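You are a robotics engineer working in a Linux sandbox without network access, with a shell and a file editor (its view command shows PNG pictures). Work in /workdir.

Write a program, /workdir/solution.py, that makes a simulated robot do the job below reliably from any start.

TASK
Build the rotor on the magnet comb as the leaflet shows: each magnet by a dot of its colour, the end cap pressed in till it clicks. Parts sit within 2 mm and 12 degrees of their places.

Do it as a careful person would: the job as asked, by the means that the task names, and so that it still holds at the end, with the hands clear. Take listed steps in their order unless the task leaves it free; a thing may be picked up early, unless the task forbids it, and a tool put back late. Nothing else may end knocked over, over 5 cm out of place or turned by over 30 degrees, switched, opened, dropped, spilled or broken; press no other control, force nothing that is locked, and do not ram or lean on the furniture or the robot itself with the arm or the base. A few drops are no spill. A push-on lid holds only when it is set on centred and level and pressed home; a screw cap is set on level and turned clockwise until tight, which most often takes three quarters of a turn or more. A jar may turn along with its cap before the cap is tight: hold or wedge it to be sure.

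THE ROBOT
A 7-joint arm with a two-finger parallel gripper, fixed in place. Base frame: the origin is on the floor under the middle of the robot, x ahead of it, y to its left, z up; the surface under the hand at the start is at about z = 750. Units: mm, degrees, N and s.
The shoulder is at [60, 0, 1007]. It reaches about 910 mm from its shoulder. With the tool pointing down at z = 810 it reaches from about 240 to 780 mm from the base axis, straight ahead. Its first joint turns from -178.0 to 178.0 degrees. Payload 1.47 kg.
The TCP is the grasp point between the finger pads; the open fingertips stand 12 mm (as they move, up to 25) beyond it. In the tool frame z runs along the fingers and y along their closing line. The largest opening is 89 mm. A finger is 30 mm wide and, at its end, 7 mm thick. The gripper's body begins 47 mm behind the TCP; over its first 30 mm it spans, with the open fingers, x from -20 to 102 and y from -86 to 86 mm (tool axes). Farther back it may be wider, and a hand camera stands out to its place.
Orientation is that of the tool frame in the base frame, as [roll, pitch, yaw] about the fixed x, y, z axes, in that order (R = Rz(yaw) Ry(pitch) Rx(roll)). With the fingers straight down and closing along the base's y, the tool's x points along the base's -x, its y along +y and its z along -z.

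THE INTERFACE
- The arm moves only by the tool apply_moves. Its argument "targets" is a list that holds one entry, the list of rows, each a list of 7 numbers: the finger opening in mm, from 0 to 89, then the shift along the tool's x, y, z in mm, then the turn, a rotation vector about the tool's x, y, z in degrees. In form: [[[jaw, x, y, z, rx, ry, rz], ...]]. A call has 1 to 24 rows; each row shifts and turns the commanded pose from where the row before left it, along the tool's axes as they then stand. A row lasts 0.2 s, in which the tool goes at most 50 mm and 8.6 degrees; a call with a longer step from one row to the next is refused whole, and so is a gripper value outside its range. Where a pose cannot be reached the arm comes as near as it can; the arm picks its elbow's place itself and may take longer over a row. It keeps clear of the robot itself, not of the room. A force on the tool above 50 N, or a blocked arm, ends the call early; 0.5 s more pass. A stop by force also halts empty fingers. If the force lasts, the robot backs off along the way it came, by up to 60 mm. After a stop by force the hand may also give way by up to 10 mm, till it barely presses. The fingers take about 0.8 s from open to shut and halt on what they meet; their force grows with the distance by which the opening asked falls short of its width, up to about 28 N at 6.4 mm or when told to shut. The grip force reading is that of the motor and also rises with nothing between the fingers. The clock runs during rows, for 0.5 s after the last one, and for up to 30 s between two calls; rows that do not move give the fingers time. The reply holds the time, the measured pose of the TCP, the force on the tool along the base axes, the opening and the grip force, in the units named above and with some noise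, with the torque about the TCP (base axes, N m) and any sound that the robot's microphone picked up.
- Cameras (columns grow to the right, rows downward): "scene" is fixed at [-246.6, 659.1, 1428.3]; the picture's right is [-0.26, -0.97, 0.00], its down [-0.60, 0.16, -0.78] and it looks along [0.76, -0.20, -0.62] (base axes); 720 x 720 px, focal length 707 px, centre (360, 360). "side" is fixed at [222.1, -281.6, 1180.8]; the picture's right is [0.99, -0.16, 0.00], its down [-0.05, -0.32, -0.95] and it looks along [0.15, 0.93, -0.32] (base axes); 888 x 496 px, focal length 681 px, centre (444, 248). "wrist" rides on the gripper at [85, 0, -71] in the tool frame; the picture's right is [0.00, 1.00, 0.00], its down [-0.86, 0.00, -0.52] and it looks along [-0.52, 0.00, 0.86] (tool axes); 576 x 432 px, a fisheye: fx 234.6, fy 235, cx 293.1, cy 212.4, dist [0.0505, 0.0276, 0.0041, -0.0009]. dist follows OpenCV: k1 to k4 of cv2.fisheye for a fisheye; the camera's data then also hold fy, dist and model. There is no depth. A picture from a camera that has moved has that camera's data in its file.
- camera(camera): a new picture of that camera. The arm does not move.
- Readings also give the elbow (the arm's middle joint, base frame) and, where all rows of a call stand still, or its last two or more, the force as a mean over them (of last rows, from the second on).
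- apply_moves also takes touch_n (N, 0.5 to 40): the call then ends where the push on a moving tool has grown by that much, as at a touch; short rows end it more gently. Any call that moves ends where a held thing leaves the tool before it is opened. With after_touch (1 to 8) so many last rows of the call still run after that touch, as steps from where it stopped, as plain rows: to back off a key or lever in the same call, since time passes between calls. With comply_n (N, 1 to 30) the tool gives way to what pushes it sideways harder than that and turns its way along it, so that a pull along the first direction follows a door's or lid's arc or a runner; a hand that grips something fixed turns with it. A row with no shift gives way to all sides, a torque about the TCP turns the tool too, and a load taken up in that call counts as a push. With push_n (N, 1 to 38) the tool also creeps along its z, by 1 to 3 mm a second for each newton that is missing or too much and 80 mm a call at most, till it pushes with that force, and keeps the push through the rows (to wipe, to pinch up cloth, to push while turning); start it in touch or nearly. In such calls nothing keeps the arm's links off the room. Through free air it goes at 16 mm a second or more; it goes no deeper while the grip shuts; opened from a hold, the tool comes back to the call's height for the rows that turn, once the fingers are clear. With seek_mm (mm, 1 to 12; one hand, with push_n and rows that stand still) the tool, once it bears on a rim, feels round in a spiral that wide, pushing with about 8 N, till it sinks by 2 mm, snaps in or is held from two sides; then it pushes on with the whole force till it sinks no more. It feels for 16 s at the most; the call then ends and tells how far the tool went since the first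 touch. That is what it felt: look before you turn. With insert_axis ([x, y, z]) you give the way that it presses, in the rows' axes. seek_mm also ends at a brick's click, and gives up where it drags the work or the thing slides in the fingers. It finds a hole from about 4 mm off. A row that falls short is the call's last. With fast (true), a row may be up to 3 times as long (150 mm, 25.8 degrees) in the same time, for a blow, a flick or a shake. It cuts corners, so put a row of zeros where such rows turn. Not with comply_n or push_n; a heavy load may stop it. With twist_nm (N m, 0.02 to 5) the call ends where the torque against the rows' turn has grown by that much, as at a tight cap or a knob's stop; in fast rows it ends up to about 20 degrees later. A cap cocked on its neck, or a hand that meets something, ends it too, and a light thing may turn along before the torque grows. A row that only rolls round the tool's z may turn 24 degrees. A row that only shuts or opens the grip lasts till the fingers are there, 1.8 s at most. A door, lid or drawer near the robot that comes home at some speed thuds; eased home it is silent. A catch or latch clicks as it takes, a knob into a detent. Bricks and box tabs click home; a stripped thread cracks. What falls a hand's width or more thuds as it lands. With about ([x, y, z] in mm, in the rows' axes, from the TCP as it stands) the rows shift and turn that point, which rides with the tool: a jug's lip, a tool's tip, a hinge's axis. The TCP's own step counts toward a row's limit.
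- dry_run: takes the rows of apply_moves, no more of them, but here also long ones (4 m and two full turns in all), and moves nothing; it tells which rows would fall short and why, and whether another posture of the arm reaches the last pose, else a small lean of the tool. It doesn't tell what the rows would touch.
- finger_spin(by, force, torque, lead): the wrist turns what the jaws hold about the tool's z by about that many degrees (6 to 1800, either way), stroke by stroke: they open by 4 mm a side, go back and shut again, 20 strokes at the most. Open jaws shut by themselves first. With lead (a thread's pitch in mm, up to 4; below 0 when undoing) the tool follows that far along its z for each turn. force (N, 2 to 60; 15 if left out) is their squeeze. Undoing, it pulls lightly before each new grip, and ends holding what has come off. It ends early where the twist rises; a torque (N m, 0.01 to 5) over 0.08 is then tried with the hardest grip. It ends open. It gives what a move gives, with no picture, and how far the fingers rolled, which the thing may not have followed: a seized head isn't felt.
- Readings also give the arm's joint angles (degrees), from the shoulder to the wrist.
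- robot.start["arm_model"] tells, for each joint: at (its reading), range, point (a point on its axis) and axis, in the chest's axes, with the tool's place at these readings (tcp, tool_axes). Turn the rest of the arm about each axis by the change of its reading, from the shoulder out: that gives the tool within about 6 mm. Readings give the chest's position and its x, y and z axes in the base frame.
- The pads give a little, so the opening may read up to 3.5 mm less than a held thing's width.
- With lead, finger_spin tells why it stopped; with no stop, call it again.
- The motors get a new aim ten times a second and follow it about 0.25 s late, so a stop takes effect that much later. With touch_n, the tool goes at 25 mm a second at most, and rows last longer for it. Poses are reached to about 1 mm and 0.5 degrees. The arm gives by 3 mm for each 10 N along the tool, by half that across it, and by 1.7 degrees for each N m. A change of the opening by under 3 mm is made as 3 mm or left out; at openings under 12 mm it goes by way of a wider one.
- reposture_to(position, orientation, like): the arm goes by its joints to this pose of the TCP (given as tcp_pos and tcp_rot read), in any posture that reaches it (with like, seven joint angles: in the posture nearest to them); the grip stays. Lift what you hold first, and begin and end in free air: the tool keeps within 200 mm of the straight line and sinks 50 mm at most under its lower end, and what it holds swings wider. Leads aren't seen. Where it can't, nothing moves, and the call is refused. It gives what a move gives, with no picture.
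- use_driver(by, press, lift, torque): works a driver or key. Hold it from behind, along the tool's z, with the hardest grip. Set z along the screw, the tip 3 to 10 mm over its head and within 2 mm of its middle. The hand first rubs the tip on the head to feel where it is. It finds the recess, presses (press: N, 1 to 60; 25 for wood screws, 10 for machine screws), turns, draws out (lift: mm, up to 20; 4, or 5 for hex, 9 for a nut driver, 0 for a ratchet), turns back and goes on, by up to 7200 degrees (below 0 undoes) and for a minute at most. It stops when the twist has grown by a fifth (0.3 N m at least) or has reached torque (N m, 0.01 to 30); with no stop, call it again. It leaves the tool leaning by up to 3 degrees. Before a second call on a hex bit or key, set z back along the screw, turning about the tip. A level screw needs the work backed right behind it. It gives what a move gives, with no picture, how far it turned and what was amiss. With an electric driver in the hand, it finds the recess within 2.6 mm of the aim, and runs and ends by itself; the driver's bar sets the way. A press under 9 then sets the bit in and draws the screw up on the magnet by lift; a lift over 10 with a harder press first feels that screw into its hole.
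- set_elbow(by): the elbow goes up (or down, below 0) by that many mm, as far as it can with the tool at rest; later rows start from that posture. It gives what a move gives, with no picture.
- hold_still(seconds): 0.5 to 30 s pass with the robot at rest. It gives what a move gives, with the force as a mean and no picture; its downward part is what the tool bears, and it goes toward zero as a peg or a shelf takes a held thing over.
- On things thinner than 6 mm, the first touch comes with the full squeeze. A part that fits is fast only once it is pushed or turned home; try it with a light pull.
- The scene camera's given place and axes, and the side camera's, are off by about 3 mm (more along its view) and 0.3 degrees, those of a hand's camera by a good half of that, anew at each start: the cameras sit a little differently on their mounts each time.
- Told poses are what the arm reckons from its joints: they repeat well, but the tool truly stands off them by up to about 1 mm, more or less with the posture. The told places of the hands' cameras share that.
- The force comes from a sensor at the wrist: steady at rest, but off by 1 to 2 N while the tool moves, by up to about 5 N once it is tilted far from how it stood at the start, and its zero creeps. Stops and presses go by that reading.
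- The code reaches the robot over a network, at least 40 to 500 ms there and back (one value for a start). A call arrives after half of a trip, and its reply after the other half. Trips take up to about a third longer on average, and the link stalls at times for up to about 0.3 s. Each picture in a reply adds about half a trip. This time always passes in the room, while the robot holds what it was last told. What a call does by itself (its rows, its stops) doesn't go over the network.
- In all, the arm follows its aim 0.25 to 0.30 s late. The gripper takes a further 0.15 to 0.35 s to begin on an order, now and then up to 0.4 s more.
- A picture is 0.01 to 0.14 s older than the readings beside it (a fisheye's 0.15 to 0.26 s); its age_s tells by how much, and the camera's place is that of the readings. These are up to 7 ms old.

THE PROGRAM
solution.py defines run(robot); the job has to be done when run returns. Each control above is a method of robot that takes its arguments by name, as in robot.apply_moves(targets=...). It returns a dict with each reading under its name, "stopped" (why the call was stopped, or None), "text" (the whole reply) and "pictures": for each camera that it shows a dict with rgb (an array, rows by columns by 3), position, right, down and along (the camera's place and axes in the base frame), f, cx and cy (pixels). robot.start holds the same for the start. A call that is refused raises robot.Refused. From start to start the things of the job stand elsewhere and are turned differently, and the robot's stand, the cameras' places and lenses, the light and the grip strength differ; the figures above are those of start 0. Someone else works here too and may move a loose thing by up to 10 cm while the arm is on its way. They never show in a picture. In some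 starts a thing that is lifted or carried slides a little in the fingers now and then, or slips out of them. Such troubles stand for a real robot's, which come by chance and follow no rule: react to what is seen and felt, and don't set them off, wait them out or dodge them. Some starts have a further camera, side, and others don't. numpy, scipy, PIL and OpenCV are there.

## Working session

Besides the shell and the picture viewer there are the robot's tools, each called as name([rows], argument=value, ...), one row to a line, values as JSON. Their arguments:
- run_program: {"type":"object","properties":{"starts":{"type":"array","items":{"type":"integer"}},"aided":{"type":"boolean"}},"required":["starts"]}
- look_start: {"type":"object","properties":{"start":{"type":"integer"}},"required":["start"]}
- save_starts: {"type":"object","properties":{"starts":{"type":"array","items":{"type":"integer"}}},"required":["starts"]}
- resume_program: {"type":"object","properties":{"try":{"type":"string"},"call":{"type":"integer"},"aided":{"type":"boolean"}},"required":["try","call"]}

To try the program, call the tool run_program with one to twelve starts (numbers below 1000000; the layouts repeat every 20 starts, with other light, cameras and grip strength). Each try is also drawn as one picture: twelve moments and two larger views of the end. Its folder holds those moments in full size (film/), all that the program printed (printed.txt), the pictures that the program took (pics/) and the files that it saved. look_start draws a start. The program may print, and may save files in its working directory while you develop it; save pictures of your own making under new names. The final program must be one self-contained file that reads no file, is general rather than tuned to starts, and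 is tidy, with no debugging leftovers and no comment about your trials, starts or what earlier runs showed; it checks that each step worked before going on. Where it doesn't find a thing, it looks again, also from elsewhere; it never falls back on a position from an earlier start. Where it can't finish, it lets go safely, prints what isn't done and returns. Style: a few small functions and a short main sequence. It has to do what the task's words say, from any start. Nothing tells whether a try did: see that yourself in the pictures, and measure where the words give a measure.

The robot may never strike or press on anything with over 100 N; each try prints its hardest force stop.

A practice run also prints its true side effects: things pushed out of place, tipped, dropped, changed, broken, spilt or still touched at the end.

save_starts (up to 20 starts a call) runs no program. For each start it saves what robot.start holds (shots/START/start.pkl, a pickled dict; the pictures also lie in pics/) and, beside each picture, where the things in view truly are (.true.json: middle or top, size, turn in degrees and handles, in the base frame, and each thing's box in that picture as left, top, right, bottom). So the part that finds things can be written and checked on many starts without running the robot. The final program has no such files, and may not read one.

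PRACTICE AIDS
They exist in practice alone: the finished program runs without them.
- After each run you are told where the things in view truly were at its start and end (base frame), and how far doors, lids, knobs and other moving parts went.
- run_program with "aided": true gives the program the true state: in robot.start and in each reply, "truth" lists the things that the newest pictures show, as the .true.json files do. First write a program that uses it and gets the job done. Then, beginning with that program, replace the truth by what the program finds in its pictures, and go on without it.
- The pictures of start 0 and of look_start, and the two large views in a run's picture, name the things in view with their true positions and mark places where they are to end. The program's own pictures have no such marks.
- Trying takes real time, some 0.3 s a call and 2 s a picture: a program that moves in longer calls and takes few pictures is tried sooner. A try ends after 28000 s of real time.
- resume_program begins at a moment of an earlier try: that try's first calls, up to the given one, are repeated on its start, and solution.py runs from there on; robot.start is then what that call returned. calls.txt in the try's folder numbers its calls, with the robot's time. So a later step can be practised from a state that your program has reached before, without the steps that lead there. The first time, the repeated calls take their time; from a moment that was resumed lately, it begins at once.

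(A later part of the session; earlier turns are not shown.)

```bash
cd /workdir && cat src/a_vision.py src/b_arm.py
```

```text
"""Builds the rotor on the magnet comb: ring, red magnets, blue magnets, end cap."""
import contextlib
import itertools

import cv2
import numpy as np
from scipy.optimize import least_squares
from scipy.spatial.transform import Rotation

# Sizes in mm; heights count from the bench top.
BENCH = 750.0
COMB_TOP, DOT_CIRCLE, SLOT_CIRCLE, SLOTS = 55.5, 16.8, 24.3, 14
RIM, BORE, RING_HEIGHT, RING_SEAT = 29.0, 27.2, 38.0, 24.0
FLANGE, HUB, CAP_HEIGHT, CAP_SEAT = 11.0, 10.0, 23.0, 57.0
MAGNET, MAGNET_TOP = np.array([8.0, 4.0, 32.0]), 38.0
SOCKETS = np.array([[u, -22.0] for u in (-42, -14, 14, 42)] + [[u, 22.0] for u in (-28, 0, 28)])
LABEL = np.array([0.0, -35.0])
PLATE, PLATE_TOP, PLATE_BONUS = 60.0, 12.0, 0.11
FINGERTIP, FINGER_HALF, CAMERA_OUT, GRIP_DEPTH = 25.0, 15.0, 85.0, 12.0
SHOULDER = np.array([60.0, 0.0])
STEPS = {"ring": "the ring", "red": "the red magnets", "blue": "the blue magnets", "cap": "the end cap"}


class Unfinished(Exception):
    """A step could not be done."""


# ---------------------------------------------------------------- geometry

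def heading(angle):
    angle = np.radians(angle)
    return np.stack([np.cos(angle), np.sin(angle)], -1)


def bearing(vector):
    return np.degrees(np.arctan2(vector[..., 1], vector[..., 0]))


def distance(one, other):
    """As seen from above."""
    return np.linalg.norm(one[..., :2] - other[..., :2], axis=-1)


def wrap(angle, period=360.0):
    return (angle + period / 2) % period - period / 2


def turned(points, angle):
    return np.asarray(points) @ np.array([heading(angle), heading(angle + 90)])


def at(xy, z):
    xy = np.asarray(xy, float)
    return np.concatenate([xy, np.broadcast_to(z, xy.shape[:-1])[..., None]], -1)


def grid(half, step):
    line = np.arange(-round(half / step), round(half / step) + 1) * step
    return np.stack(np.meshgrid(line, line), -1)


def lattice(low, high, pitch):
    lines = [np.linspace(a, b, int(np.ceil((b - a) / pitch)) + 1) for a, b in zip(low, high)]
    return np.stack(np.meshgrid(*lines), -1).reshape(-1, len(low))


def climb(score, start, steps, rounds=4, span=3):
    """Coarse-to-fine grid search; score takes an array of candidates."""
    best, steps = np.array(start, float), np.array(steps, float)
    offsets = np.stack(np.meshgrid(*[np.arange(-span, span + 1)] * len(best)), -1).reshape(-1, len(best))
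    for _ in range(rounds):
        candidates = best + offsets * steps
        scores = score(candidates)
        best, steps = candidates[np.argmax(scores)], steps / 2.5
    return best, scores.max()


# ---------------------------------------------------------------- pictures

class View:
    """A picture with its camera; mount is the camera's error (shift and turn in its own axes)."""

    def __init__(self, picture, mount=np.zeros(6)):
        self.picture = picture
        self.rgb = picture["rgb"].astype(np.float32)
        self.on_hand = picture.get("model") == "fisheye"
        axes = np.array([picture["right"], picture["down"], picture["along"]]).T
        self.position = picture["position"] + axes @ mount[:3]
        self.axes = axes @ Rotation.from_rotvec(mount[3:], degrees=True).as_matrix()

    def project(self, points):
        lens = self.picture
        x, y, z = np.moveaxis((points - self.position) @ self.axes, -1, 0)
        if self.on_hand:
            radius = np.hypot(x, y) + 1e-9
            angle = np.arctan2(radius, z)
            scale = angle * np.polyval([*lens["dist"][::-1], 1], np.minimum(angle, 1.5) ** 2) / radius
        else:
            scale = 1 / np.maximum(z, 1e-3)
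        return np.stack([lens["cx"] + lens["f"] * x * scale,
                         lens["cy"] + lens.get("fy", lens["f"]) * y * scale], -1)

    def colours(self, points):
        pixels = self.project(points).astype(np.float32)
        flat = np.resize(pixels, (pixels.size // 2048 + 1, 1024, 2))
        values = cv2.remap(self.rgb, flat, None, cv2.INTER_LINEAR)
        return values.reshape(-1, 3)[:pixels.size // 2].reshape(*pixels.shape[:-1], 3)

    def shows(self, points):
        """Which points lie in the picture, and ahead of the fingers."""
        column, row = np.moveaxis(self.project(points), -1, 0)
        rows, columns = self.rgb.shape[:2]
        inside = (column > 1) & (column < columns - 2) & (row > 1) & (row < rows - 2)
        if self.on_hand:
            across, below = column - self.picture["cx"], row - self.picture["cy"]
            inside &= (np.hypot(across, below) < 280) & (below < 30)
        return inside


def brightness(rgb):
    return rgb.mean(-1)


def tint(rgb, colour):
    """How red or how blue, whatever the brightness."""
    red, green, blue = np.moveaxis(rgb, -1, 0)
    lead = red - np.maximum(2 * green - blue, blue) if colour == "red" else blue - np.maximum(red, (red + green) / 2)
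    return lead / (rgb.max(-1) + 40)


def correlate(image, kernel):
    return cv2.filter2D(image.astype(np.float32), -1, (kernel / np.abs(kernel).sum()).astype(np.float32))


def annulus(inner, outer, step):
    radius = np.linalg.norm(grid(outer, step), axis=-1)
    return ((radius >= inner) & (radius <= outer)).astype(float)


def peak(scores, places):
    index = np.unravel_index(np.argmax(scores), scores.shape)
    return scores[index], places[index], index


def peaks(scores, places, least, spacing):
    """The indices of the best few places that lie apart."""
    found = []
    while len(found) < 4 and scores.max() > least:
        _, place, index = peak(scores, places)
        note("peak", _)
        scores = scores * (distance(places, place) > spacing)
        found.append(index)
    return found


# ---------------------------------------------------------------- the comb

def dot_places(centre, first_red):
    """The dots in their order; the even ones are red."""
    return centre + DOT_CIRCLE * heading(first_red + np.arange(SLOTS) * 360 / SLOTS)


def spot_comb(view, around, half, bench, step=1.5, anywhere=False):
    """Finds the circle of alternating dots on white: score, centre and the bearing of a red dot."""
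    places = around + grid(half, step)
    points = at(places, bench + COMB_TOP)
    rgb = view.colours(points)
    light = cv2.GaussianBlur(rgb.max(-1), (0, 0), 6 / step) + 40
    warmth = (rgb[..., 0] - rgb[..., 2]) / light
    white = np.clip(correlate(rgb.min(-1) / light, annulus(0, DOT_CIRCLE - 6, step)) / 0.3 - 1.3, 0, 1)
    band = annulus(DOT_CIRCLE - 2, DOT_CIRCLE + 2, step)
    angle = np.radians(bearing(grid(DOT_CIRCLE + 2, step)))
    waves = [correlate(warmth, band * np.cos(n * angle)) + 1j * correlate(warmth, band * np.sin(n * angle))
             for n in (7, 5, 9)]
    scores = (abs(waves[0]) - abs(waves[1]) - abs(waves[2])) * white
    score, centre, index = peak(scores * (anywhere | view.shows(points)), places)
    return score, centre, np.degrees(np.angle(waves[0][index])) / 7


def dot_pixels(view, centre, first_red, bench):
    """The pixels of the dots' middles."""
    patch = grid(3.6, 0.2)[annulus(0, 3.6, 0.2) > 0]
    dots = dot_places(centre, first_red)
    for _ in range(8):
        white = view.colours(at(dots[:, None] + patch, bench + COMB_TOP)).min(-1)
        low, high = np.percentile(white, [15, 85], axis=1, keepdims=True)
        weight = np.clip(((high - white) / (high - low + 1) - 0.2) / 0.6, 1e-6, 1)
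        dots = dots + weight @ patch / weight.sum(1, keepdims=True)
    return view.project(at(dots, bench + COMB_TOP))


def slots_filled(view, centre, bearings, colour, bench):
    tops = centre + SLOT_CIRCLE * heading(bearings[:, None] + np.linspace(-5, 5, 5))
    return tint(view.colours(at(tops, bench + COMB_TOP)).mean(1), colour) > 0.2


def ring_is_seated(view, centre, bench):
    """Seen from above, the ring's dark rim stands against the bright plate all round."""
    circles = centre + np.array([27.5, 31.5])[:, None, None] * heading(np.arange(0, 360, 5))
    rim, plate = brightness(view.colours(at(circles, bench + RING_SEAT + RING_HEIGHT)))
    return np.mean(rim < 0.6 * plate) > 0.9


# ---------------------------------------------------------------- the trays

def spot_tray(view, colour, around, half, bench, step):
    """Finds the pattern of seven magnet tops: score, centre and the bearing of its rows."""
    places = around + grid(half + 50, step)
    points = at(places, bench + MAGNET_TOP)
    image = tint(view.colours(points), colour).astype(np.float32)
    blobs = cv2.GaussianBlur(image, (0, 0), 2.5 / step) - cv2.GaussianBlur(image, (0, 0), 6 / step)
    blobs = np.sqrt(np.maximum(cv2.dilate(blobs, np.ones((2, 2))), 0)) * view.shows(points)
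    found = []
    for angle in range(0, 360, 3):
        shifts = np.round(turned(SOCKETS, angle) / step).astype(int)
        tops = np.array([np.roll(blobs, -shift[::-1], (0, 1)) for shift in shifts])
        found.append((*peak(tops.mean(0) + tops.min(0), places)[:2], angle))
    return max(found, key=lambda tray: tray[0])


def magnet_tops(view, colour, places, angle, height):
    """How well a magnet's top face stands out at each of the places."""
    patch = grid(7, 0.5).reshape(-1, 2)
    beyond = (abs(patch) - MAGNET[:2] / 2).max(-1)
    face, frame = np.clip(0.5 - beyond, 0, 1), np.clip(0.5 + beyond, 0, 1) * (beyond < 2.5)
    used = face + frame > 0
    rgb = view.colours(at(places[..., None, :] + turned(patch[used], angle), height))
    return tint(rgb, colour) @ (face / face.sum() - frame / frame.sum())[used]


def fit_tray(view, colour, centre, angle, bench):
    """Gives the pattern's centre, the bearing of its rows and how well each magnet shows."""
    def tops(pose):
        return magnet_tops(view, colour, pose[:2] + turned(SOCKETS, pose[2]), pose[2], bench + MAGNET_TOP)

    def score(poses):
        return np.array([tops(pose).mean() for pose in poses])

    pose, _ = climb(score, [*centre, angle], [1.5, 1.5, 1.5], rounds=5, span=2)
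    return pose[:2], pose[2], tops(pose)


# ---------------------------------------------------------------- magnets out of place

def spot_lying(views, colour, places, allowed, bench):
    """Rough poses where two coloured ends have bright metal between them; places lie 1 mm apart."""
    def along(image, shift):
        return np.roll(image, np.round(shift).astype(int)[::-1], (0, 1))

    points, angles = at(places, bench + 8), np.arange(0, 180, 6)
    scores = np.zeros((len(angles), *places.shape[:2]), np.float32)
    for view, free, weight in zip(views, allowed, (1.0, 0.8, 0.8)):
        rgb = cv2.GaussianBlur(view.colours(points), (0, 0), 0.7)
        band = tint(rgb, colour) * free * view.shows(points)
        metal = np.minimum(rgb.min(-1) / 255 - 0.2, 0.45 - 2 * np.maximum(band, 0))
        for layer, way in zip(scores, heading(angles)):
            for half in (14, 12, 10):
                body = np.min([along(metal, way * part * (half - 5)) for part in (-1, -0.5, 0, 0.5, 1)], 0)
                parts = np.array([along(band, way * half), along(band, -way * half), body])
                np.maximum(layer, weight * (0.8 * parts.min(0) + 0.2 * parts.mean(0)), out=layer)
    return [np.array([*places[index], bench + 11, angles[scores.argmax(0)[index]], 0])
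            for index in peaks(scores.max(0), places, 0.18, 12)]


def face_points(poses, patch):
    """Points of a magnet's middle plane; a pose is its middle, its bearing and its slope."""
    axes = Rotation.from_euler("ZY", poses[..., 3:], degrees=True).as_matrix()
    return poses[..., None, :3] + patch @ np.swapaxes(axes[..., :2], -1, -2)


def fit_lying(views, colour, pose, on_white):
    """Fits a lying magnet to the views: its pose and how well it shows.

    On the comb's white plate it is taken to lie level, and only its ends show."""
    patch = lattice((-19.5, -7.5), (19.5, 7.5), 1.5)
    ridge = np.cos(patch[:, 1] * np.pi / 8.25)
    ends = np.exp(-((abs(patch[:, 0]) - 14) / 2.5) ** 2) * (1 + ridge)
    ends = ends / ends.sum() - 1 / len(patch)
    body = (ridge - ridge.mean()) * (abs(patch[:, 0]) < 11)

    def score(poses):
        seen = np.array([view.colours(face_points(poses, patch)) for view in views])
        metal = PLATE_BONUS if on_white else seen.min(-1) / 255 @ body / abs(body).sum()
        return (tint(seen, colour) @ ends + metal).mean(0)

    return climb(score, pose, [2, 2, 0, 4, 0] if on_white else [1.2, 1.2, 5, 4, 16], rounds=4, span=2)


def spot_standing(views, colour, places, allowed, bench):
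    """Lone coloured tops that all views put at the same place above the ground; places lie 1 mm apart."""
    def blobs(view, height):
        points = at(places, height)
        image = cv2.GaussianBlur((tint(view.colours(points), colour) * view.shows(points)).astype(np.float32), (0, 0), 1.2)
        return image - np.maximum(cv2.dilate(image, annulus(7.5, 8.5, 1.0).astype(np.uint8)), 0)

    heights = bench + np.arange(26.0, 53, 3)
    seen = np.array([[blobs(view, height) for height in heights] for view in views])
    scores = (seen.min(0) + seen.mean(0)) / 2 * allowed
    return [at(places[index], heights[scores.argmax(0)[index]]) for index in peaks(scores.max(0), places, 0.1, 10)]


def fit_standing(views, colour, top):
    """Fits a standing magnet's top band to several views: its pose and how well it shows."""
    def score(poses):
        return np.array([np.mean([magnet_tops(view, colour, pose[:2], pose[3], pose[2]) for view in views])
                         for pose in poses])

    angle = max(range(0, 180, 15), key=lambda angle: score(np.array([[*top, angle]]))[0])
    (x, y, band, angle), shown = climb(score, [*top, angle], [0.7, 0.7, 1.5, 6], rounds=3, span=2)
    return np.array([x, y, band + 3 - MAGNET[2] / 2, angle + 90, 90]), shown


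# ---------------------------------------------------------------- ring and cap

def bench_likeness(view, rgb, around, bench):
    """1 where a colour has the bench top's hue and about its brightness."""
    points = at(around + grid(200, 8), bench)
    samples = view.colours(points)[view.shows(points)]
    green = samples[samples[:, 1] > samples[:, 0] + 8]
    typical = np.median(green if len(green) else samples, axis=0)
    greenness = lambda c: (c[..., 1] - c[..., 0]) / (brightness(c) + 15)
    light = brightness(rgb) / brightness(typical)
    return np.clip(greenness(rgb) / greenness(typical) * 2.5, 0, 1) * np.clip((light - 0.3) / 0.25, 0, 1), light


def spot_ring(view, places, allowed, bench, step):
    """Finds a dark upright tube that stands free on the bench: score and centre."""
    middle = places.mean((0, 1))
    wall, clear, seen = [], [], allowed
    for height in (2, 16, 30, RING_HEIGHT):
        points = at(places, bench + height)
        green, light = bench_likeness(view, view.colours(points), middle, bench)
        wall.append(correlate(np.clip((0.5 - light) / 0.2, 0, 1), annulus(RIM - 3, RIM - 0.5, step)))
        clear.append(correlate(green, annulus(RIM + 4, RIM + 9, step)))
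        seen = seen & (correlate(view.shows(points), annulus(0, RIM, step)) > 0.9)
    return peak(np.min(wall[:3], 0) * np.minimum(clear[0] + clear[-1], 1) * seen, places)[:2]


def yellowness(rgb):
    red, green, blue = np.moveaxis(rgb, -1, 0)
    return np.clip((np.minimum(red, green) - blue) / (red + 30) / 0.2 - 0.5, 0, 1)


def goldness(rgb):
    """1 for gold, also where its glare is white."""
    return np.clip((rgb[..., 0] - 235) / 15, yellowness(rgb), 1)


def spot_cap(view, places, allowed, bench, step):
    """Finds a golden wheel that lies free on the bench: score and centre."""
    points = at(places, bench + FLANGE)
    rgb = view.colours(points)
    gold, green = goldness(rgb), bench_likeness(view, rgb, places.mean((0, 1)), bench)[0]
    rim = correlate(gold, annulus(RIM - 6, RIM - 1, step)) - correlate(gold, annulus(RIM + 3, RIM + 7, step))
    free = np.minimum(correlate(green, annulus(RIM + 5, RIM + 12, step)) * 2, 1)
    seen = allowed & (correlate(view.shows(points), annulus(0, RIM, step)) > 0.9)
    return peak(rim * free * seen, places)[:2]


def outline(view, centres, radius, bottom, top):
    """Points round the silhouette of upright cylinders."""
    outward = heading(np.arange(0, 360, 5))
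    facing = ((view.position[:2] - centres[0] - RIM * outward) * outward).sum(-1) > 0
    return at(centres[:, None] + radius * outward, np.where(facing, bottom, top))


def fit_round(view, centre, radius, bottom, top, inside):
    """Fits an upright cylinder's outline; inside tells its colours from others. Gives centre and contrast."""
    def contrast(centres, reach):
        shares = [inside(view.colours(outline(view, centres, radius + reach * part, bottom, top))).mean(1)
                  for part in (-1, -0.5, 0.5, 1)]
        return np.array([0.5, 0.5, -0.5, -0.5]) @ shares

    centre, _ = climb(lambda centres: contrast(centres, 4.0), centre, [2.0, 2.0], rounds=1, span=8)
    return climb(lambda centres: contrast(centres, 1.2), centre, [0.8, 0.8])


def fit_ring(view, centre, bench):
    def inside(rgb):
        return np.clip((0.8 - brightness(rgb) / light) / 0.5, 0, 1)

    light = np.median(brightness(view.colours(at(centre + (RIM + 12) * heading(np.arange(0, 360, 5)), bench))))
    return fit_round(view, centre, RIM, bench, bench + RING_HEIGHT, inside)


def fit_cap(view, centre, floor):
    """On the comb the cap stands against the white plate: there white is no glare, and its edge is washed out."""
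    inside, radius = (goldness, RIM) if floor < BENCH + RING_SEAT else (yellowness, RIM - 1)
    return fit_round(view, centre, radius, floor + FLANGE - 4, floor + FLANGE, inside)


def gold_round(view, centre, height):
    """The places near the centre, 1 mm apart, that show the cap's colour."""
    places = centre + grid(75, 1.0)[annulus(0, 75, 1.0) > 0]
    return places[yellowness(view.colours(at(places, height))) > 0.5]


def spoke_bearing(view, centre, floor):
    angles = np.arange(0, 360, 3)
    places = centre + np.array([15.0, 17.0, 19.0])[:, None, None] * heading(angles)
    gold = goldness(view.colours(at(places, floor + FLANGE - 1))).mean(0)
    return np.degrees(np.angle(gold @ np.exp(6j * np.radians(angles)))) / 6


# ---------------------------------------------------------------- the arm

def attitude(yaw, lean=0.0):
    """Fingers down, the hand camera looking toward the bearing yaw; lean raises the camera."""
    return Rotation.from_euler("ZY", [yaw, 180 + lean], degrees=True)


def within_reach(position, yaw, lean):
    flange = position + attitude(yaw, lean).apply([0, 0, -247])
    return np.hypot(np.linalg.norm(flange[:2] - SHOULDER) - 76, flange[2] - 1007) < 640


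def hand_points(jaw):
    """Points that fill the fingers, their links, the gripper's body, the camera and the wrist, in the tool frame."""
    finger, link = jaw / 2 + 8, jaw / 2 + 25
    return np.concatenate([lattice((-15, -finger, -12), (15, finger, 22), 35),
                           lattice((-18, -link, -40), (18, link, -12), 35),
                           lattice((-20, -link - 17, -77), (20, link + 17, -40), 35),
                           lattice((45, -18, -85), (102, 18, -47), 35),
                           lattice((-45, -55, -290), (45, 55, -90), 50)])


class Arm:
    """Moves the tool to poses in the base frame. The yaw is counted on past a full turn."""

    def __init__(self, robot):
        self.robot, self.mount = robot, np.zeros(6)
        self.reading = robot.start
        self.position, self.rotation = self.measured()
        self.yaw, self.lean = bearing(-self.rotation.as_matrix()[:, 0]), 0.0
        self.yaw += 360 * round((self.roll(self.position, self.yaw) - self.reading["joint angles"][6]) / 360)
        self.jaw, self.clicked = min(self.reading["opening"], 89.0), False

    def measured(self):
        return np.array(self.reading["tcp_pos"]), Rotation.from_euler("xyz", self.reading["tcp_rot"], degrees=True)

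    def force(self):
        return np.array(self.reading.get("mean force", self.reading["wrist_force"]))

    @staticmethod
    def roll(position, yaw):
        """About where the last joint stands at this pose."""
        return bearing(position[:2] - SHOULDER) - yaw - 180

    def nearest_yaw(self, position, yaw, period=360):
        """Of the yaws that do the same, the nearest that the last joint allows."""
        yaws = wrap(yaw, period) + period * np.arange(-720 // period, 720 // period)
        return min(yaws, key=lambda y: abs(y - self.yaw) + 100 * max(abs(self.roll(position, y)) - 150, 0))

    def rows(self, position, yaw, lean, step):
        count = int(max(np.linalg.norm(position - self.position) / step,
                        np.hypot(yaw - self.yaw, lean - self.lean) / 7.5)) + 1
        shift, rotation, rows = (position - self.position) / count, self.rotation, []
        for part in np.arange(1, count + 1) / count:
            following = attitude(self.yaw + part * (yaw - self.yaw), self.lean + part * (lean - self.lean))
            turn = (rotation.inv() * following).as_rotvec(degrees=True)
            rows.append([self.jaw, *rotation.inv().apply(shift), *turn])
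            rotation = following
        return rows

    def send(self, rows, **options):
        for first in range(0, len(rows), 24):
            targets = [[[float(value) for value in row] for row in rows[first:first + 24]]]
            self.reading = self.robot.apply_moves(targets=targets, **options)
            self.clicked |= any(sound in str(self.reading.get("heard")) for sound in ("snap", "click"))
            if self.reading["stopped"]:
                return False
        return True

    def move(self, position, yaw=None, lean=None, jaw=None, step=45.0, **options):
        """One straight move; tells whether it ran to its end."""
        yaw, lean = self.yaw if yaw is None else yaw, self.lean if lean is None else lean
        self.jaw = self.jaw if jaw is None else jaw
        done = self.send(self.rows(position, yaw, lean, step) + [[self.jaw, 0, 0, 0, 0, 0, 0]], **options)
        reached, rotation = self.measured()
        # Half of a small miss is taken to last, the rest to be scatter.
        trust = 0.5 if done and np.linalg.norm(reached - position) < 2 else 1.0
        self.position = position + trust * (reached - position)
        miss = (attitude(yaw, lean).inv() * rotation).as_rotvec()
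        self.rotation = attitude(yaw, lean) * Rotation.from_rotvec(trust * miss)
        if np.linalg.norm(miss) > 0.01:
            facing = bearing(rotation.as_matrix()[:, 1]) - 90
            yaw += wrap(facing - yaw)
            lean = wrap((attitude(yaw).inv() * rotation).as_rotvec(degrees=True)[1])
        self.yaw, self.lean = yaw, lean
        return done

    def go(self, position, yaw=None, lean=None, jaw=None, step=45.0):
        """A move through free air that has to arrive."""
        yaw, lean = self.yaw if yaw is None else yaw, self.lean if lean is None else lean
        for attempt in range(4):
            done = self.move(position, yaw, lean, jaw, step)
            if done and np.linalg.norm(self.position - position) < 2 and np.hypot(self.yaw - yaw, self.lean - lean) < 2:
                return
            if "force" in str(self.reading["stopped"]) or np.linalg.norm(self.force()) > 10:
                break
            if attempt == 1:
                self.straighten()
                self.move(at(position[:2], self.position[2]), yaw, lean)
        raise Unfinished(f"the hand does not get to {np.round(position)}")

    def straighten(self):
        """Rises, and brings the elbow back over the line from the shoulder to the hand."""
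        self.move(at(self.position[:2], max(self.position[2], BENCH + 200)))
        self.move(self.position, lean=0.0)
        like = [bearing(self.position[:2] - SHOULDER), 0, 0, 130, 0, 50, self.roll(self.position, self.yaw)]
        try:
            self.reading = self.robot.reposture_to(position=self.reading["tcp_pos"], orientation=self.reading["tcp_rot"],
                                                   like=[float(angle) for angle in like])
        except self.robot.Refused:
            return
        note("straight", np.round(like), self.reading["joint angles"])
        self.position, self.rotation = self.measured()

    def rise(self, height, step=45.0):
        if self.position[2] < height - 2:
            self.go(at(self.position[:2], height), step=step)

    def feel(self, position, force, step=2.0):
        """Moves gently till it touches something; tells whether it got there untouched."""
        return self.move(position, step=step, touch_n=force)

    def descend(self, position):
        """Goes down to a place, the last part gently; tells whether it got there untouched."""
        self.go(position + [0, 0, 45])
        return self.feel(position, 5, step=5)

    def work_down(self, position, enough, force):
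        """Feels its way down, a little aside where it catches; tells whether it got below the height enough."""
        for shift in [np.zeros(2), *[size * heading(angle) for size in (0.9, 1.8) for angle in range(0, 360, 60)]]:
            self.move(at(position[:2] + shift, self.position[2]))
            self.feel(position + [*shift, 0], force, step=2.5)
            note("lowered", shift, self.position[2] - enough)
            if self.position[2] < enough:
                return True
            self.move(self.position + [0, 0, 3])
        return False

    def lift(self, height):
        """Lifts what is gripped, gently at first; lets go if it does not come."""
        if not self.feel(self.position + [0, 0, 8], 8) and "force" in self.reading["stopped"]:
            note("STUCK", self.reading["opening"], self.force())
            self.set_jaw(min(self.reading["opening"] + 4, 89.0))
            self.rise(self.position[2] + 30, step=5)
            self.set_jaw(0.0)
        self.rise(height, step=20)

    def set_jaw(self, opening):
        self.jaw = opening
        self.send([[opening, 0, 0, 0, 0, 0, 0]] * 2)
        return self.reading["opening"]

    def grip(self):
        """Shuts the fingers in small steps, so that they strike nothing hard."""
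        self.jaw = 0.0
        steps = np.arange(self.reading["opening"] - 4, 3, -4)[:9]
        self.send([[opening, 0, 0, 0, 0, 0, 0] for opening in (*steps, 0, 0)])

    def holds(self, width):
        return abs(self.reading["opening"] - width) < min(width / 2, 3.0)

    def holds_something(self):
        return self.jaw == 0 and self.reading["opening"] > 2

    def look(self, camera="wrist"):
        picture = self.robot.camera(camera=camera)["pictures"][camera]
        return View(picture, self.mount) if camera == "wrist" else View(picture)

    def look_down_on(self, place, height, yaw, jaw=None):
        """A picture with the hand camera plumb over the place, or as near to that as the arm reaches."""
        position = at(place + CAMERA_OUT * heading(yaw), height)
        while not within_reach(position, yaw, 0.0):
            position[:2] -= 10 * heading(bearing(position[:2] - SHOULDER))
        self.go(position, self.nearest_yaw(position, yaw), 0.0, jaw)
        return self.look()
```

```bash
cd /workdir && cat src/c_station.py src/d_parts.py
```

```text
# ---------------------------------------------------------------- the work place

class Station:
    """What is known of the work place. Its own axes: along the trays' rows, and away from the robot."""

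    def __init__(self, centre, first_red):
        self.bench, self.centre, self.first_red = BENCH, centre, first_red
        self.angle = bearing(centre - SHOULDER) - 90
        self.trays, self.loose, self.emptied, self.mounted = {}, {}, set(), set()
        self.strays, self.last_pick = [], centre

    def local(self, places):
        return turned(places - self.centre, -self.angle)

    def place(self, local):
        return self.centre + turned(local, self.angle)

    @property
    def travel(self):
        return self.bench + 118

    def on_plate(self, point):
        return abs(self.local(point[:2])).max() < PLATE

    def sockets(self, colour):
        centre, angle = self.trays[colour]
        return centre + turned(SOCKETS, angle)

    def slot_bearings(self, colour):
        return self.first_red + np.arange(colour == "blue", SLOTS, 2) * 360 / SLOTS

    def obstacles(self, points, but=None):
        """For each fixture and loose part: how far the points lie beside it, and its top."""
        blocks = [((0, 0), (PLATE, PLATE), 0, PLATE_TOP), ((0, 0), (0, 0), 33, RING_SEAT), ((0, 0), (0, 0), RIM, 62),
                  ((-625, 0), (300, 600), 0, 115), ((605, 0), (300, 600), 0, 30)]
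        for colour, (centre, _) in self.trays.items():
            blocks += [(self.local(centre), (75, 45), 0, 6)]
            blocks += [(socket, (7.3, 5.3), 0, 17.5 if colour in self.emptied else MAGNET_TOP)
                       for socket in self.local(self.sockets(colour))]
        blocks += [(self.local(centre), (0, 0), RIM, RING_HEIGHT if name == "ring" else CAP_HEIGHT)
                   for name, centre in self.loose.items() if name != but]
        blocks += [(self.local(point[:2]), (0, 0), 4.5, point[2] + 3 - self.bench)
                   for pose in self.strays for point in face_points(pose, lattice((-12, 0), (12, 0), 6))]
        middles, halves, radii, tops = (np.array(column, float) for column in zip(*blocks))
        beyond = abs(self.local(points[..., None, :2]) - middles) - halves
        gaps = np.linalg.norm(np.maximum(beyond, 0), axis=-1) + np.minimum(beyond.max(-1), 0) - radii
        return gaps, self.bench + tops

    def ground(self, points, margin):
        """The highest surface within the margin of each point."""
        gaps, tops = self.obstacles(points)
        return np.where(gaps < margin, tops, self.bench).max(-1)

    def clearance(self, points, but=None):
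        """The least distance of the points from the fixtures, the parts and the leaflet."""
        gaps, tops = self.obstacles(points, but)
        leaflet = (90 + 0.67 * (points[:, 2] - self.bench) - self.local(points[:, :2])[:, 1]) * 0.83
        return min(np.maximum(gaps, points[:, 2:] - tops).min(), leaflet.min())


def find_comb(arm):
    """Gives the comb's rough place, from the fixed cameras or else from the hand's, and a look from above."""
    views = [View(picture) for picture in arm.robot.start["pictures"].values()]
    for facing in (0, 45, -45, 90, -90):
        guesses = sorted((spot_comb(view, np.array([300.0, 0.0]), 750, BENCH) for view in views), key=lambda g: -g[0])
        for score, centre, _ in guesses:
            if score > 0.07 and 280 < np.linalg.norm(centre - SHOULDER) < 760:
                view = arm.look_down_on(centre, BENCH + 260, bearing(centre - SHOULDER) - 180)
                score, centre, first_red = spot_comb(view, centre, 120, BENCH, 1.0)
                if score > 0.09:
                    return Station(centre, first_red)
        views = [arm.look_down_on(SHOULDER + 520 * heading(facing), BENCH + 280, facing - 180), arm.look("scene")]
    raise Unfinished("the comb is not found")


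def feel_comb_top(arm, station):
    """Touches the comb's top with shut fingers, which gives the bench's height."""
    top = station.bench + COMB_TOP + FINGERTIP
    arm.go(at(station.centre, top + 20), jaw=0.0)
    arm.set_jaw(0.0)
    if arm.feel(at(station.centre, top - 15), 3):
        raise Unfinished("the comb's top is not felt")
    arm.move(arm.position - [0, 0, 1.5])
    station.bench = arm.reading["tcp_pos"][2] - FINGERTIP - COMB_TOP
    arm.rise(top + 20)


def calibrate(arm, station):
    """Looks at the dots from all round, and fits the comb's place and the hand camera's mounting to them."""
    pictures, pixels = [], []
    for turn, ahead, height in ((0, 0, 100), (0, 70, 100), (90, 0, 100), (90, 70, 130), (180, 0, 100),
                                (180, 70, 100), (-90, 70, 130), (-90, 0, 100)):
        outward = bearing(station.centre - SHOULDER)
        yaw = outward - 225 + turn
        ahead *= -0.4 if abs(wrap(yaw - outward)) < 90 else 1
        arm.go(at(station.centre + ahead * heading(yaw), station.bench + height), yaw, jaw=89.0)
        view = arm.look()
        score, centre, first_red = spot_comb(view, station.centre, 30, station.bench, 0.5, True)
        if score > 0.09:
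            first_red = station.first_red + wrap(first_red - station.first_red, 720 / SLOTS)
            pictures.append(view.picture)
            pixels.append(dot_pixels(view, centre, first_red, station.bench))
    if len(pictures) < 5:
        raise Unfinished("the comb's dots are not seen well enough")

    def misses(x):
        dots = at(dot_places(x[:2], x[2]), station.bench + COMB_TOP)
        seen = [View(picture, x[3:]).project(dots) - found for picture, found in zip(pictures, pixels)]
        return np.concatenate([np.ravel(seen), x[3:6] * 0.2, x[6:] * 2])

    fit = least_squares(misses, [*station.centre, station.first_red, *np.zeros(6)], loss="soft_l1", f_scale=0.5)
    station.centre, station.first_red, arm.mount = fit.x[:2], fit.x[2], fit.x[3:]
    note("cal", np.std(fit.fun).round(2), len(pictures))


def look_at_tray(arm, station, centre, angle):
    """A close look from over the front row, where no top covers the label."""
    return arm.look_down_on(centre + turned([25, -25], angle), station.travel, angle - 180)


def measure_tray(arm, station, colour, centre, angle):
    view = look_at_tray(arm, station, centre, angle)
    _, centre, angle = spot_tray(view, colour, centre, 60, station.bench, 1.0)
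    centre, angle, shown = fit_tray(view, colour, centre, angle, station.bench)
    note("tray", centre, angle, shown.round(2))
    if np.sum(shown > 0.12) >= 6:
        station.trays[colour] = centre, angle


def find_trays(arm, station):
    for viewpoint in ((0, -60), (-150, -100), (150, -100), (0, 0)):
        view = arm.look_down_on(station.place(viewpoint), station.bench + 260, station.angle - 90)
        for colour in ("red", "blue"):
            score, centre, angle = spot_tray(view, colour, station.centre, 320, station.bench, 2.0)
            if score > 0.4 and colour not in station.trays:
                measure_tray(arm, station, colour, centre, angle)
        if len(station.trays) == 2:
            station.angle = bearing(sum(heading(angle) for _, angle in station.trays.values()))
            return
    raise Unfinished("the magnet trays are not found")


# ---------------------------------------------------------------- handling

def choose_grasp(arm, station, name, position, jaw):
    """The yaw and lean at which the hand keeps clearest of everything else."""
    def merit(grasp):
        yaw, lean = grasp
        room = station.clearance(position + attitude(yaw, lean).apply(hand_points(jaw)), but=name)
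        strain = lean + abs(arm.roll(position, yaw)) / 60
        return min(room, 25) - strain - 1000 * (not within_reach(position, yaw, lean))

    yaws = [yaw for yaw in range(-450, 120, 10) if abs(arm.roll(position, yaw)) < 160]
    return max(((yaw, lean) for yaw in yaws for lean in (0, 5, 10, 15, 20)), key=merit)


def look_at_comb(arm, station, jaw=None):
    arm.rise(station.travel)
    return arm.look_down_on(station.centre, station.travel, arm.yaw, jaw)


def lower_in(arm, base, depth, width, force):
    """Lowers what is held past the comb's top; tells whether it went in.

    base is where the TCP would be if the thing's foot stood on the bench."""
    return arm.work_down(base + [0, 0, depth], base[2] + COMB_TOP - 7, force) and arm.holds(width)


def note_loose_parts(arm, station):
    view = survey(arm, station, (0, 15))
    for name in {"ring", "cap"} - station.mounted:
        score, centre = spot_part(view, station, name)
        if score > 0.25:
            station.loose[name] = centre


def free_places(station):
    """Places on the bench in front of the comb, those between the trays first."""
    return station.place(sorted(lattice((-120, -180), (120, -90), 15), key=lambda local: np.hypot(*local + [0, 125])))


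def set_down(arm, station, place=None, yaw=None):
    """Sets what is held on the bench, at the freest place unless one is given, and lets go."""
    if place is None:
        note_loose_parts(arm, station)
        place = max(free_places(station), key=lambda p: min(station.clearance(at(p[None], station.bench)), 60))
    arm.go(at(place, station.travel), yaw, 0.0)
    arm.feel(at(place, station.bench + 15), 3, step=2.5)
    station.last_pick = place
    arm.set_jaw(min(arm.reading["opening"] + 16, 89.0))
    arm.rise(station.travel)


def move_aside(arm, station, place=None):
    """Grips what the fingers have come down on and sets it on the bench; tells whether there was anything."""
    arm.move(arm.position + [0, 0, 1])
    arm.grip()
    arm.lift(station.travel)
    note("ASIDE", arm.reading["opening"])
    held = arm.holds_something()
    if held:
        station.loose.clear()
        set_down(arm, station, place)
    return held


def grip_on_ground(arm, position):
    """Goes down till the fingers touch, and shuts them just above that."""
    if not arm.descend(position + [0, 0, 15]):
        arm.move(arm.position + [0, 0, 3])
    if arm.work_down(position - [0, 0, 4], position[2] + 3, 3):
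        arm.move(arm.position + [0, 0, 0.6])
        arm.grip()
    note("Ground", arm.reading["tcp_pos"][2] - position[2], arm.reading["opening"])


# ---------------------------------------------------------------- righting what has fallen over

# The opening, the point of the pads that holds the thing, and lean, shift and height of that point before and after.
TIPPING = {"magnet": (18.0, (-FINGER_HALF, 0, FINGERTIP), [(60, 9, 0), (-30, 2, 25)]),
           "cap": (76.0, (-8, 0, 13), [(72, 0, 20), (-45, 0, 28)])}


def tipping_poses(station, thing, centre, yaw):
    """The TCP and lean where the hand grips a thing low from the side, and where it sets it down turned."""
    _, pad, stages = TIPPING[thing]
    return [(at(centre + shift * heading(yaw), station.bench + height) - attitude(yaw, lean).apply(pad), lean)
            for lean, shift, height in stages]


def room_to_tip(station, thing, centre, yaw):
    """How clear the hand keeps; it has to lean across the arm."""
    poses, hand = tipping_poses(station, thing, centre, yaw), hand_points(TIPPING[thing][0])
    if not 55 < abs(wrap(Arm.roll(centre, yaw))) < 100 or not all(within_reach(tcp, yaw, lean) for tcp, lean in poses):
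        return -np.inf
    return min(station.clearance(tcp + attitude(yaw, lean).apply(hand), but=thing) for tcp, lean in poses)


def roomiest(station, thing, places):
    """The place and yaw with the most room to tip a thing over."""
    choices = [(place, bearing(place - SHOULDER) - 180 + turn) for place in places for turn in (80, -80, 65, -65)]
    return max(choices, key=lambda choice: min(room_to_tip(station, thing, *choice), 22))


def tip_over(arm, station, thing, centre, yaw):
    """Grips a thing with the hand leaning far over, leans the other way and lets go where it touches the bench."""
    jaw, ((grip, lean), (release, other_way)) = TIPPING[thing][0], tipping_poses(station, thing, centre, yaw)
    arm.go(at(grip[:2], BENCH + 200), arm.nearest_yaw(grip, yaw), 0.0, jaw)
    arm.straighten()
    arm.go(at(grip[:2], station.travel), lean=lean)
    grip_on_ground(arm, grip)
    arm.lift(station.bench + 65)
    if arm.holds_something():
        arm.go(at(release[:2], station.bench + 65), lean=other_way)
        arm.feel(release - [0, 0, 6], 1.5, step=1.5)
        note("Stood", arm.position[2] - release[2], arm.force(), arm.reading["joint angles"])
        arm.set_jaw(jaw + 12)
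    arm.rise(station.travel, step=20)
    arm.go(arm.position, lean=0.0)


def turn_cap_over(arm, station, centre):
    """Tips over a cap that lies on its hub, or first moves it to where there is room for that."""
    _, yaw = roomiest(station, "cap", [centre])
    note("TURN", station.local(centre), room_to_tip(station, "cap", centre, yaw))
    if room_to_tip(station, "cap", centre, yaw) > 8:
        tip_over(arm, station, "cap", centre, yaw)
        return
    rim = at(centre, station.bench + 32)
    arm.go(at(centre, station.travel), *choose_grasp(arm, station, "cap", rim, 76.0), 76.0)
    arm.descend(rim)
    move_aside(arm, station, roomiest(station, "cap", free_places(station))[0])


# ---------------------------------------------------------------- ring and cap

def survey(arm, station, viewpoint, jaw=None):
    arm.rise(station.travel)
    return arm.look_down_on(station.place(viewpoint), station.bench + 260, station.angle - 90, jaw)


def spot_part(view, station, name):
    places = station.centre + grid(440, 2.0)
    local = station.local(places)
    allowed = (abs(local[..., 0]) < 370) & (local[..., 1] > -260) & (local[..., 1] < 160)
    allowed &= np.linalg.norm(local, axis=-1) > 50
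    return (spot_ring if name == "ring" else spot_cap)(view, places, allowed, station.bench, 2.0)


def clear_leaning_cap(arm, station):
    """Takes a cap that leans on the ring by its rim and lays it on the bench; tells whether one is seen there."""
    height = station.bench + PLATE_TOP + RIM
    gold = gold_round(look_at_comb(arm, station), station.centre, height)
    note("GOLD", len(gold))
    if len(gold) < 400:
        return False
    middle = at(gold.mean(0), height)
    yaw = arm.nearest_yaw(middle, bearing(middle[:2] - station.centre))
    lean = max(lean for lean in (0, 10, 20, 30) if lean == 0 or within_reach(middle + [0, 0, 80], yaw, lean))
    grip = middle - attitude(yaw, lean).apply([0, 0, 10])
    arm.go(at(grip[:2], station.travel), yaw, lean)
    arm.descend(grip)
    move_aside(arm, station)
    return True


def find_part(arm, station, name, tries=3):
    """Looks for the ring or the cap till a look from above confirms it; gives its centre and that look."""
    fit = fit_ring if name == "ring" else fit_cap
    for viewpoint in ((0, 15), (-170, 40), (170, 40), (0, -80)):
        score, centre = spot_part(survey(arm, station, viewpoint, 89.0), station, name)
        if score < 0.25:
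            continue
        view = arm.look_down_on(centre, station.travel + 25, bearing(centre - SHOULDER) - 180)
        centre, contrast = fit(view, centre, station.bench)
        note(name, score, contrast, station.local(centre).round())
        if contrast > 0.35:
            station.loose[name] = centre
            return centre, view
    if name == "cap" and tries and clear_leaning_cap(arm, station):
        return find_part(arm, station, name, tries - 1)
    raise Unfinished(f"the {name} is not found")


def take_part(arm, station, name):
    """Picks up the ring by its wall or the cap by its hub; gives the part's foot from the TCP and its bearing."""
    fit, width, jaw, height = {"ring": (fit_ring, 2 * RIM, 76.0, 40.0), "cap": (fit_cap, 2 * HUB, 36.0, 38.0)}[name]
    for _ in range(8):
        centre, view = find_part(arm, station, name)
        spokes = spoke_bearing(view, centre, station.bench)
        yaw, lean = choose_grasp(arm, station, name, at(centre, station.bench + height), jaw)
        # The pads take the part at the same place however the tool leans.
        grip = at(centre, station.bench + height - 16) - attitude(yaw, lean).apply([0, 0, 16]) + [0, 0, lean / 5]
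        arm.go(at(grip[:2], station.travel), yaw, lean, jaw)
        if not arm.descend(grip):
            if not move_aside(arm, station) and name == "cap":
                turn_cap_over(arm, station, centre)
            continue
        again, contrast = fit(arm.look(), centre, station.bench)
        if contrast < 0.2 or np.linalg.norm(again - centre) > 4:
            note("MOVED", again - centre, contrast)
            continue
        arm.grip()
        if arm.holds(width):
            foot = arm.rotation.inv().apply(at(centre, station.bench) - arm.position)
            arm.lift(station.travel)
            del station.loose[name]
            return foot, spokes - arm.yaw
        arm.set_jaw(jaw)
    raise Unfinished(f"the {name} cannot be taken")


def carry_to_comb(arm, station, foot, yaw):
    """Brings a part over the comb; gives where the TCP would be if the part stood on the bench there."""
    base = at(station.centre, station.bench) - attitude(yaw, arm.lean).apply(foot)
    arm.go(at(base[:2], station.travel), yaw)
    return base


def mount_ring(arm, station):
    for _ in range(5):
        foot, _ = take_part(arm, station, "ring")
        base = carry_to_comb(arm, station, foot, arm.nearest_yaw(station.centre, station.angle - 90))
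        if arm.holds(2 * RIM) and lower_in(arm, base, RING_SEAT - 1, 2 * RIM, 6):
            arm.set_jaw(72.0)
        elif arm.holds(2 * RIM):
            set_down(arm, station)
        if ring_is_seated(look_at_comb(arm, station, 89.0), station.centre, station.bench):
            station.mounted.add("ring")
            return
    raise Unfinished("the ring does not go over the comb")


def put_cap_on(arm, station):
    """Sets the cap into the ring's mouth with a spoke along the trays' rows."""
    foot, spokes = take_part(arm, station, "cap")
    yaws = wrap(station.angle - spokes, 60) + np.arange(-480, 180, 60)
    base = carry_to_comb(arm, station, foot, min(yaws, key=lambda y: abs(arm.roll(station.centre, y))))
    if arm.holds(2 * HUB):
        arm.work_down(base + [0, 0, CAP_SEAT - 2], base[2] + CAP_SEAT + 2, 6)
    arm.set_jaw(40.0)


def press_home(arm):
    """Presses down ever harder, giving way sideways, till the click is heard; then eases off."""
    def push_to(force):
        felt = arm.force()
        shift = arm.rotation.inv().apply([0.15 * felt[0], 0.15 * felt[1], -0.38 * (force - felt[2])])
        arm.send([[arm.jaw, *shift / 2, 0, 0, 0]] * 2 + [[arm.jaw, 0, 0, 0, 0, 0, 0]] * 3)
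        note("press", arm.reading["tcp_pos"][2], arm.force().round())

    for _ in range(14):
        if arm.clicked or arm.force()[2] > 42:
            break
        push_to(min(arm.force()[2] + 9, 45))
    for _ in range(3):
        if arm.force()[2] > 3:
            push_to(0)
    arm.position = arm.measured()[0]


def press_cap(arm, station):
    """Feels with shut fingertips whether the cap lies level, and only then presses it: a cocked one would jam."""
    top = at(station.centre, station.bench + CAP_SEAT + CAP_HEIGHT + FINGERTIP)
    arm.go(top + [0, 0, 25])
    arm.set_jaw(0.0)
    level = not arm.feel(top - [0, 0, 3], 3) and arm.position[2] < top[2] + 1.6
    note("HUB", arm.position[2] - top[2], level)
    if level:
        press_home(arm)
    arm.rise(top[2] + 25)
    return level


def take_cap_off(arm, station, centre):
    arm.go(at(centre, arm.position[2]), jaw=40.0)
    arm.descend(at(centre, station.bench + CAP_SEAT + 39))
    move_aside(arm, station)


def mount_cap(arm, station):
    arm.clicked = False
    for _ in range(12):
        centre, contrast = fit_cap(look_at_comb(arm, station, 89.0), station.centre, station.bench + CAP_SEAT)
        note("cap on", contrast, centre - station.centre, arm.clicked)
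        if contrast < 0.25:
            put_cap_on(arm, station)
        elif arm.clicked:
            station.mounted.add("cap")
            return
        elif not press_cap(arm, station):
            take_cap_off(arm, station, centre)
    raise Unfinished("the cap does not click home")
```

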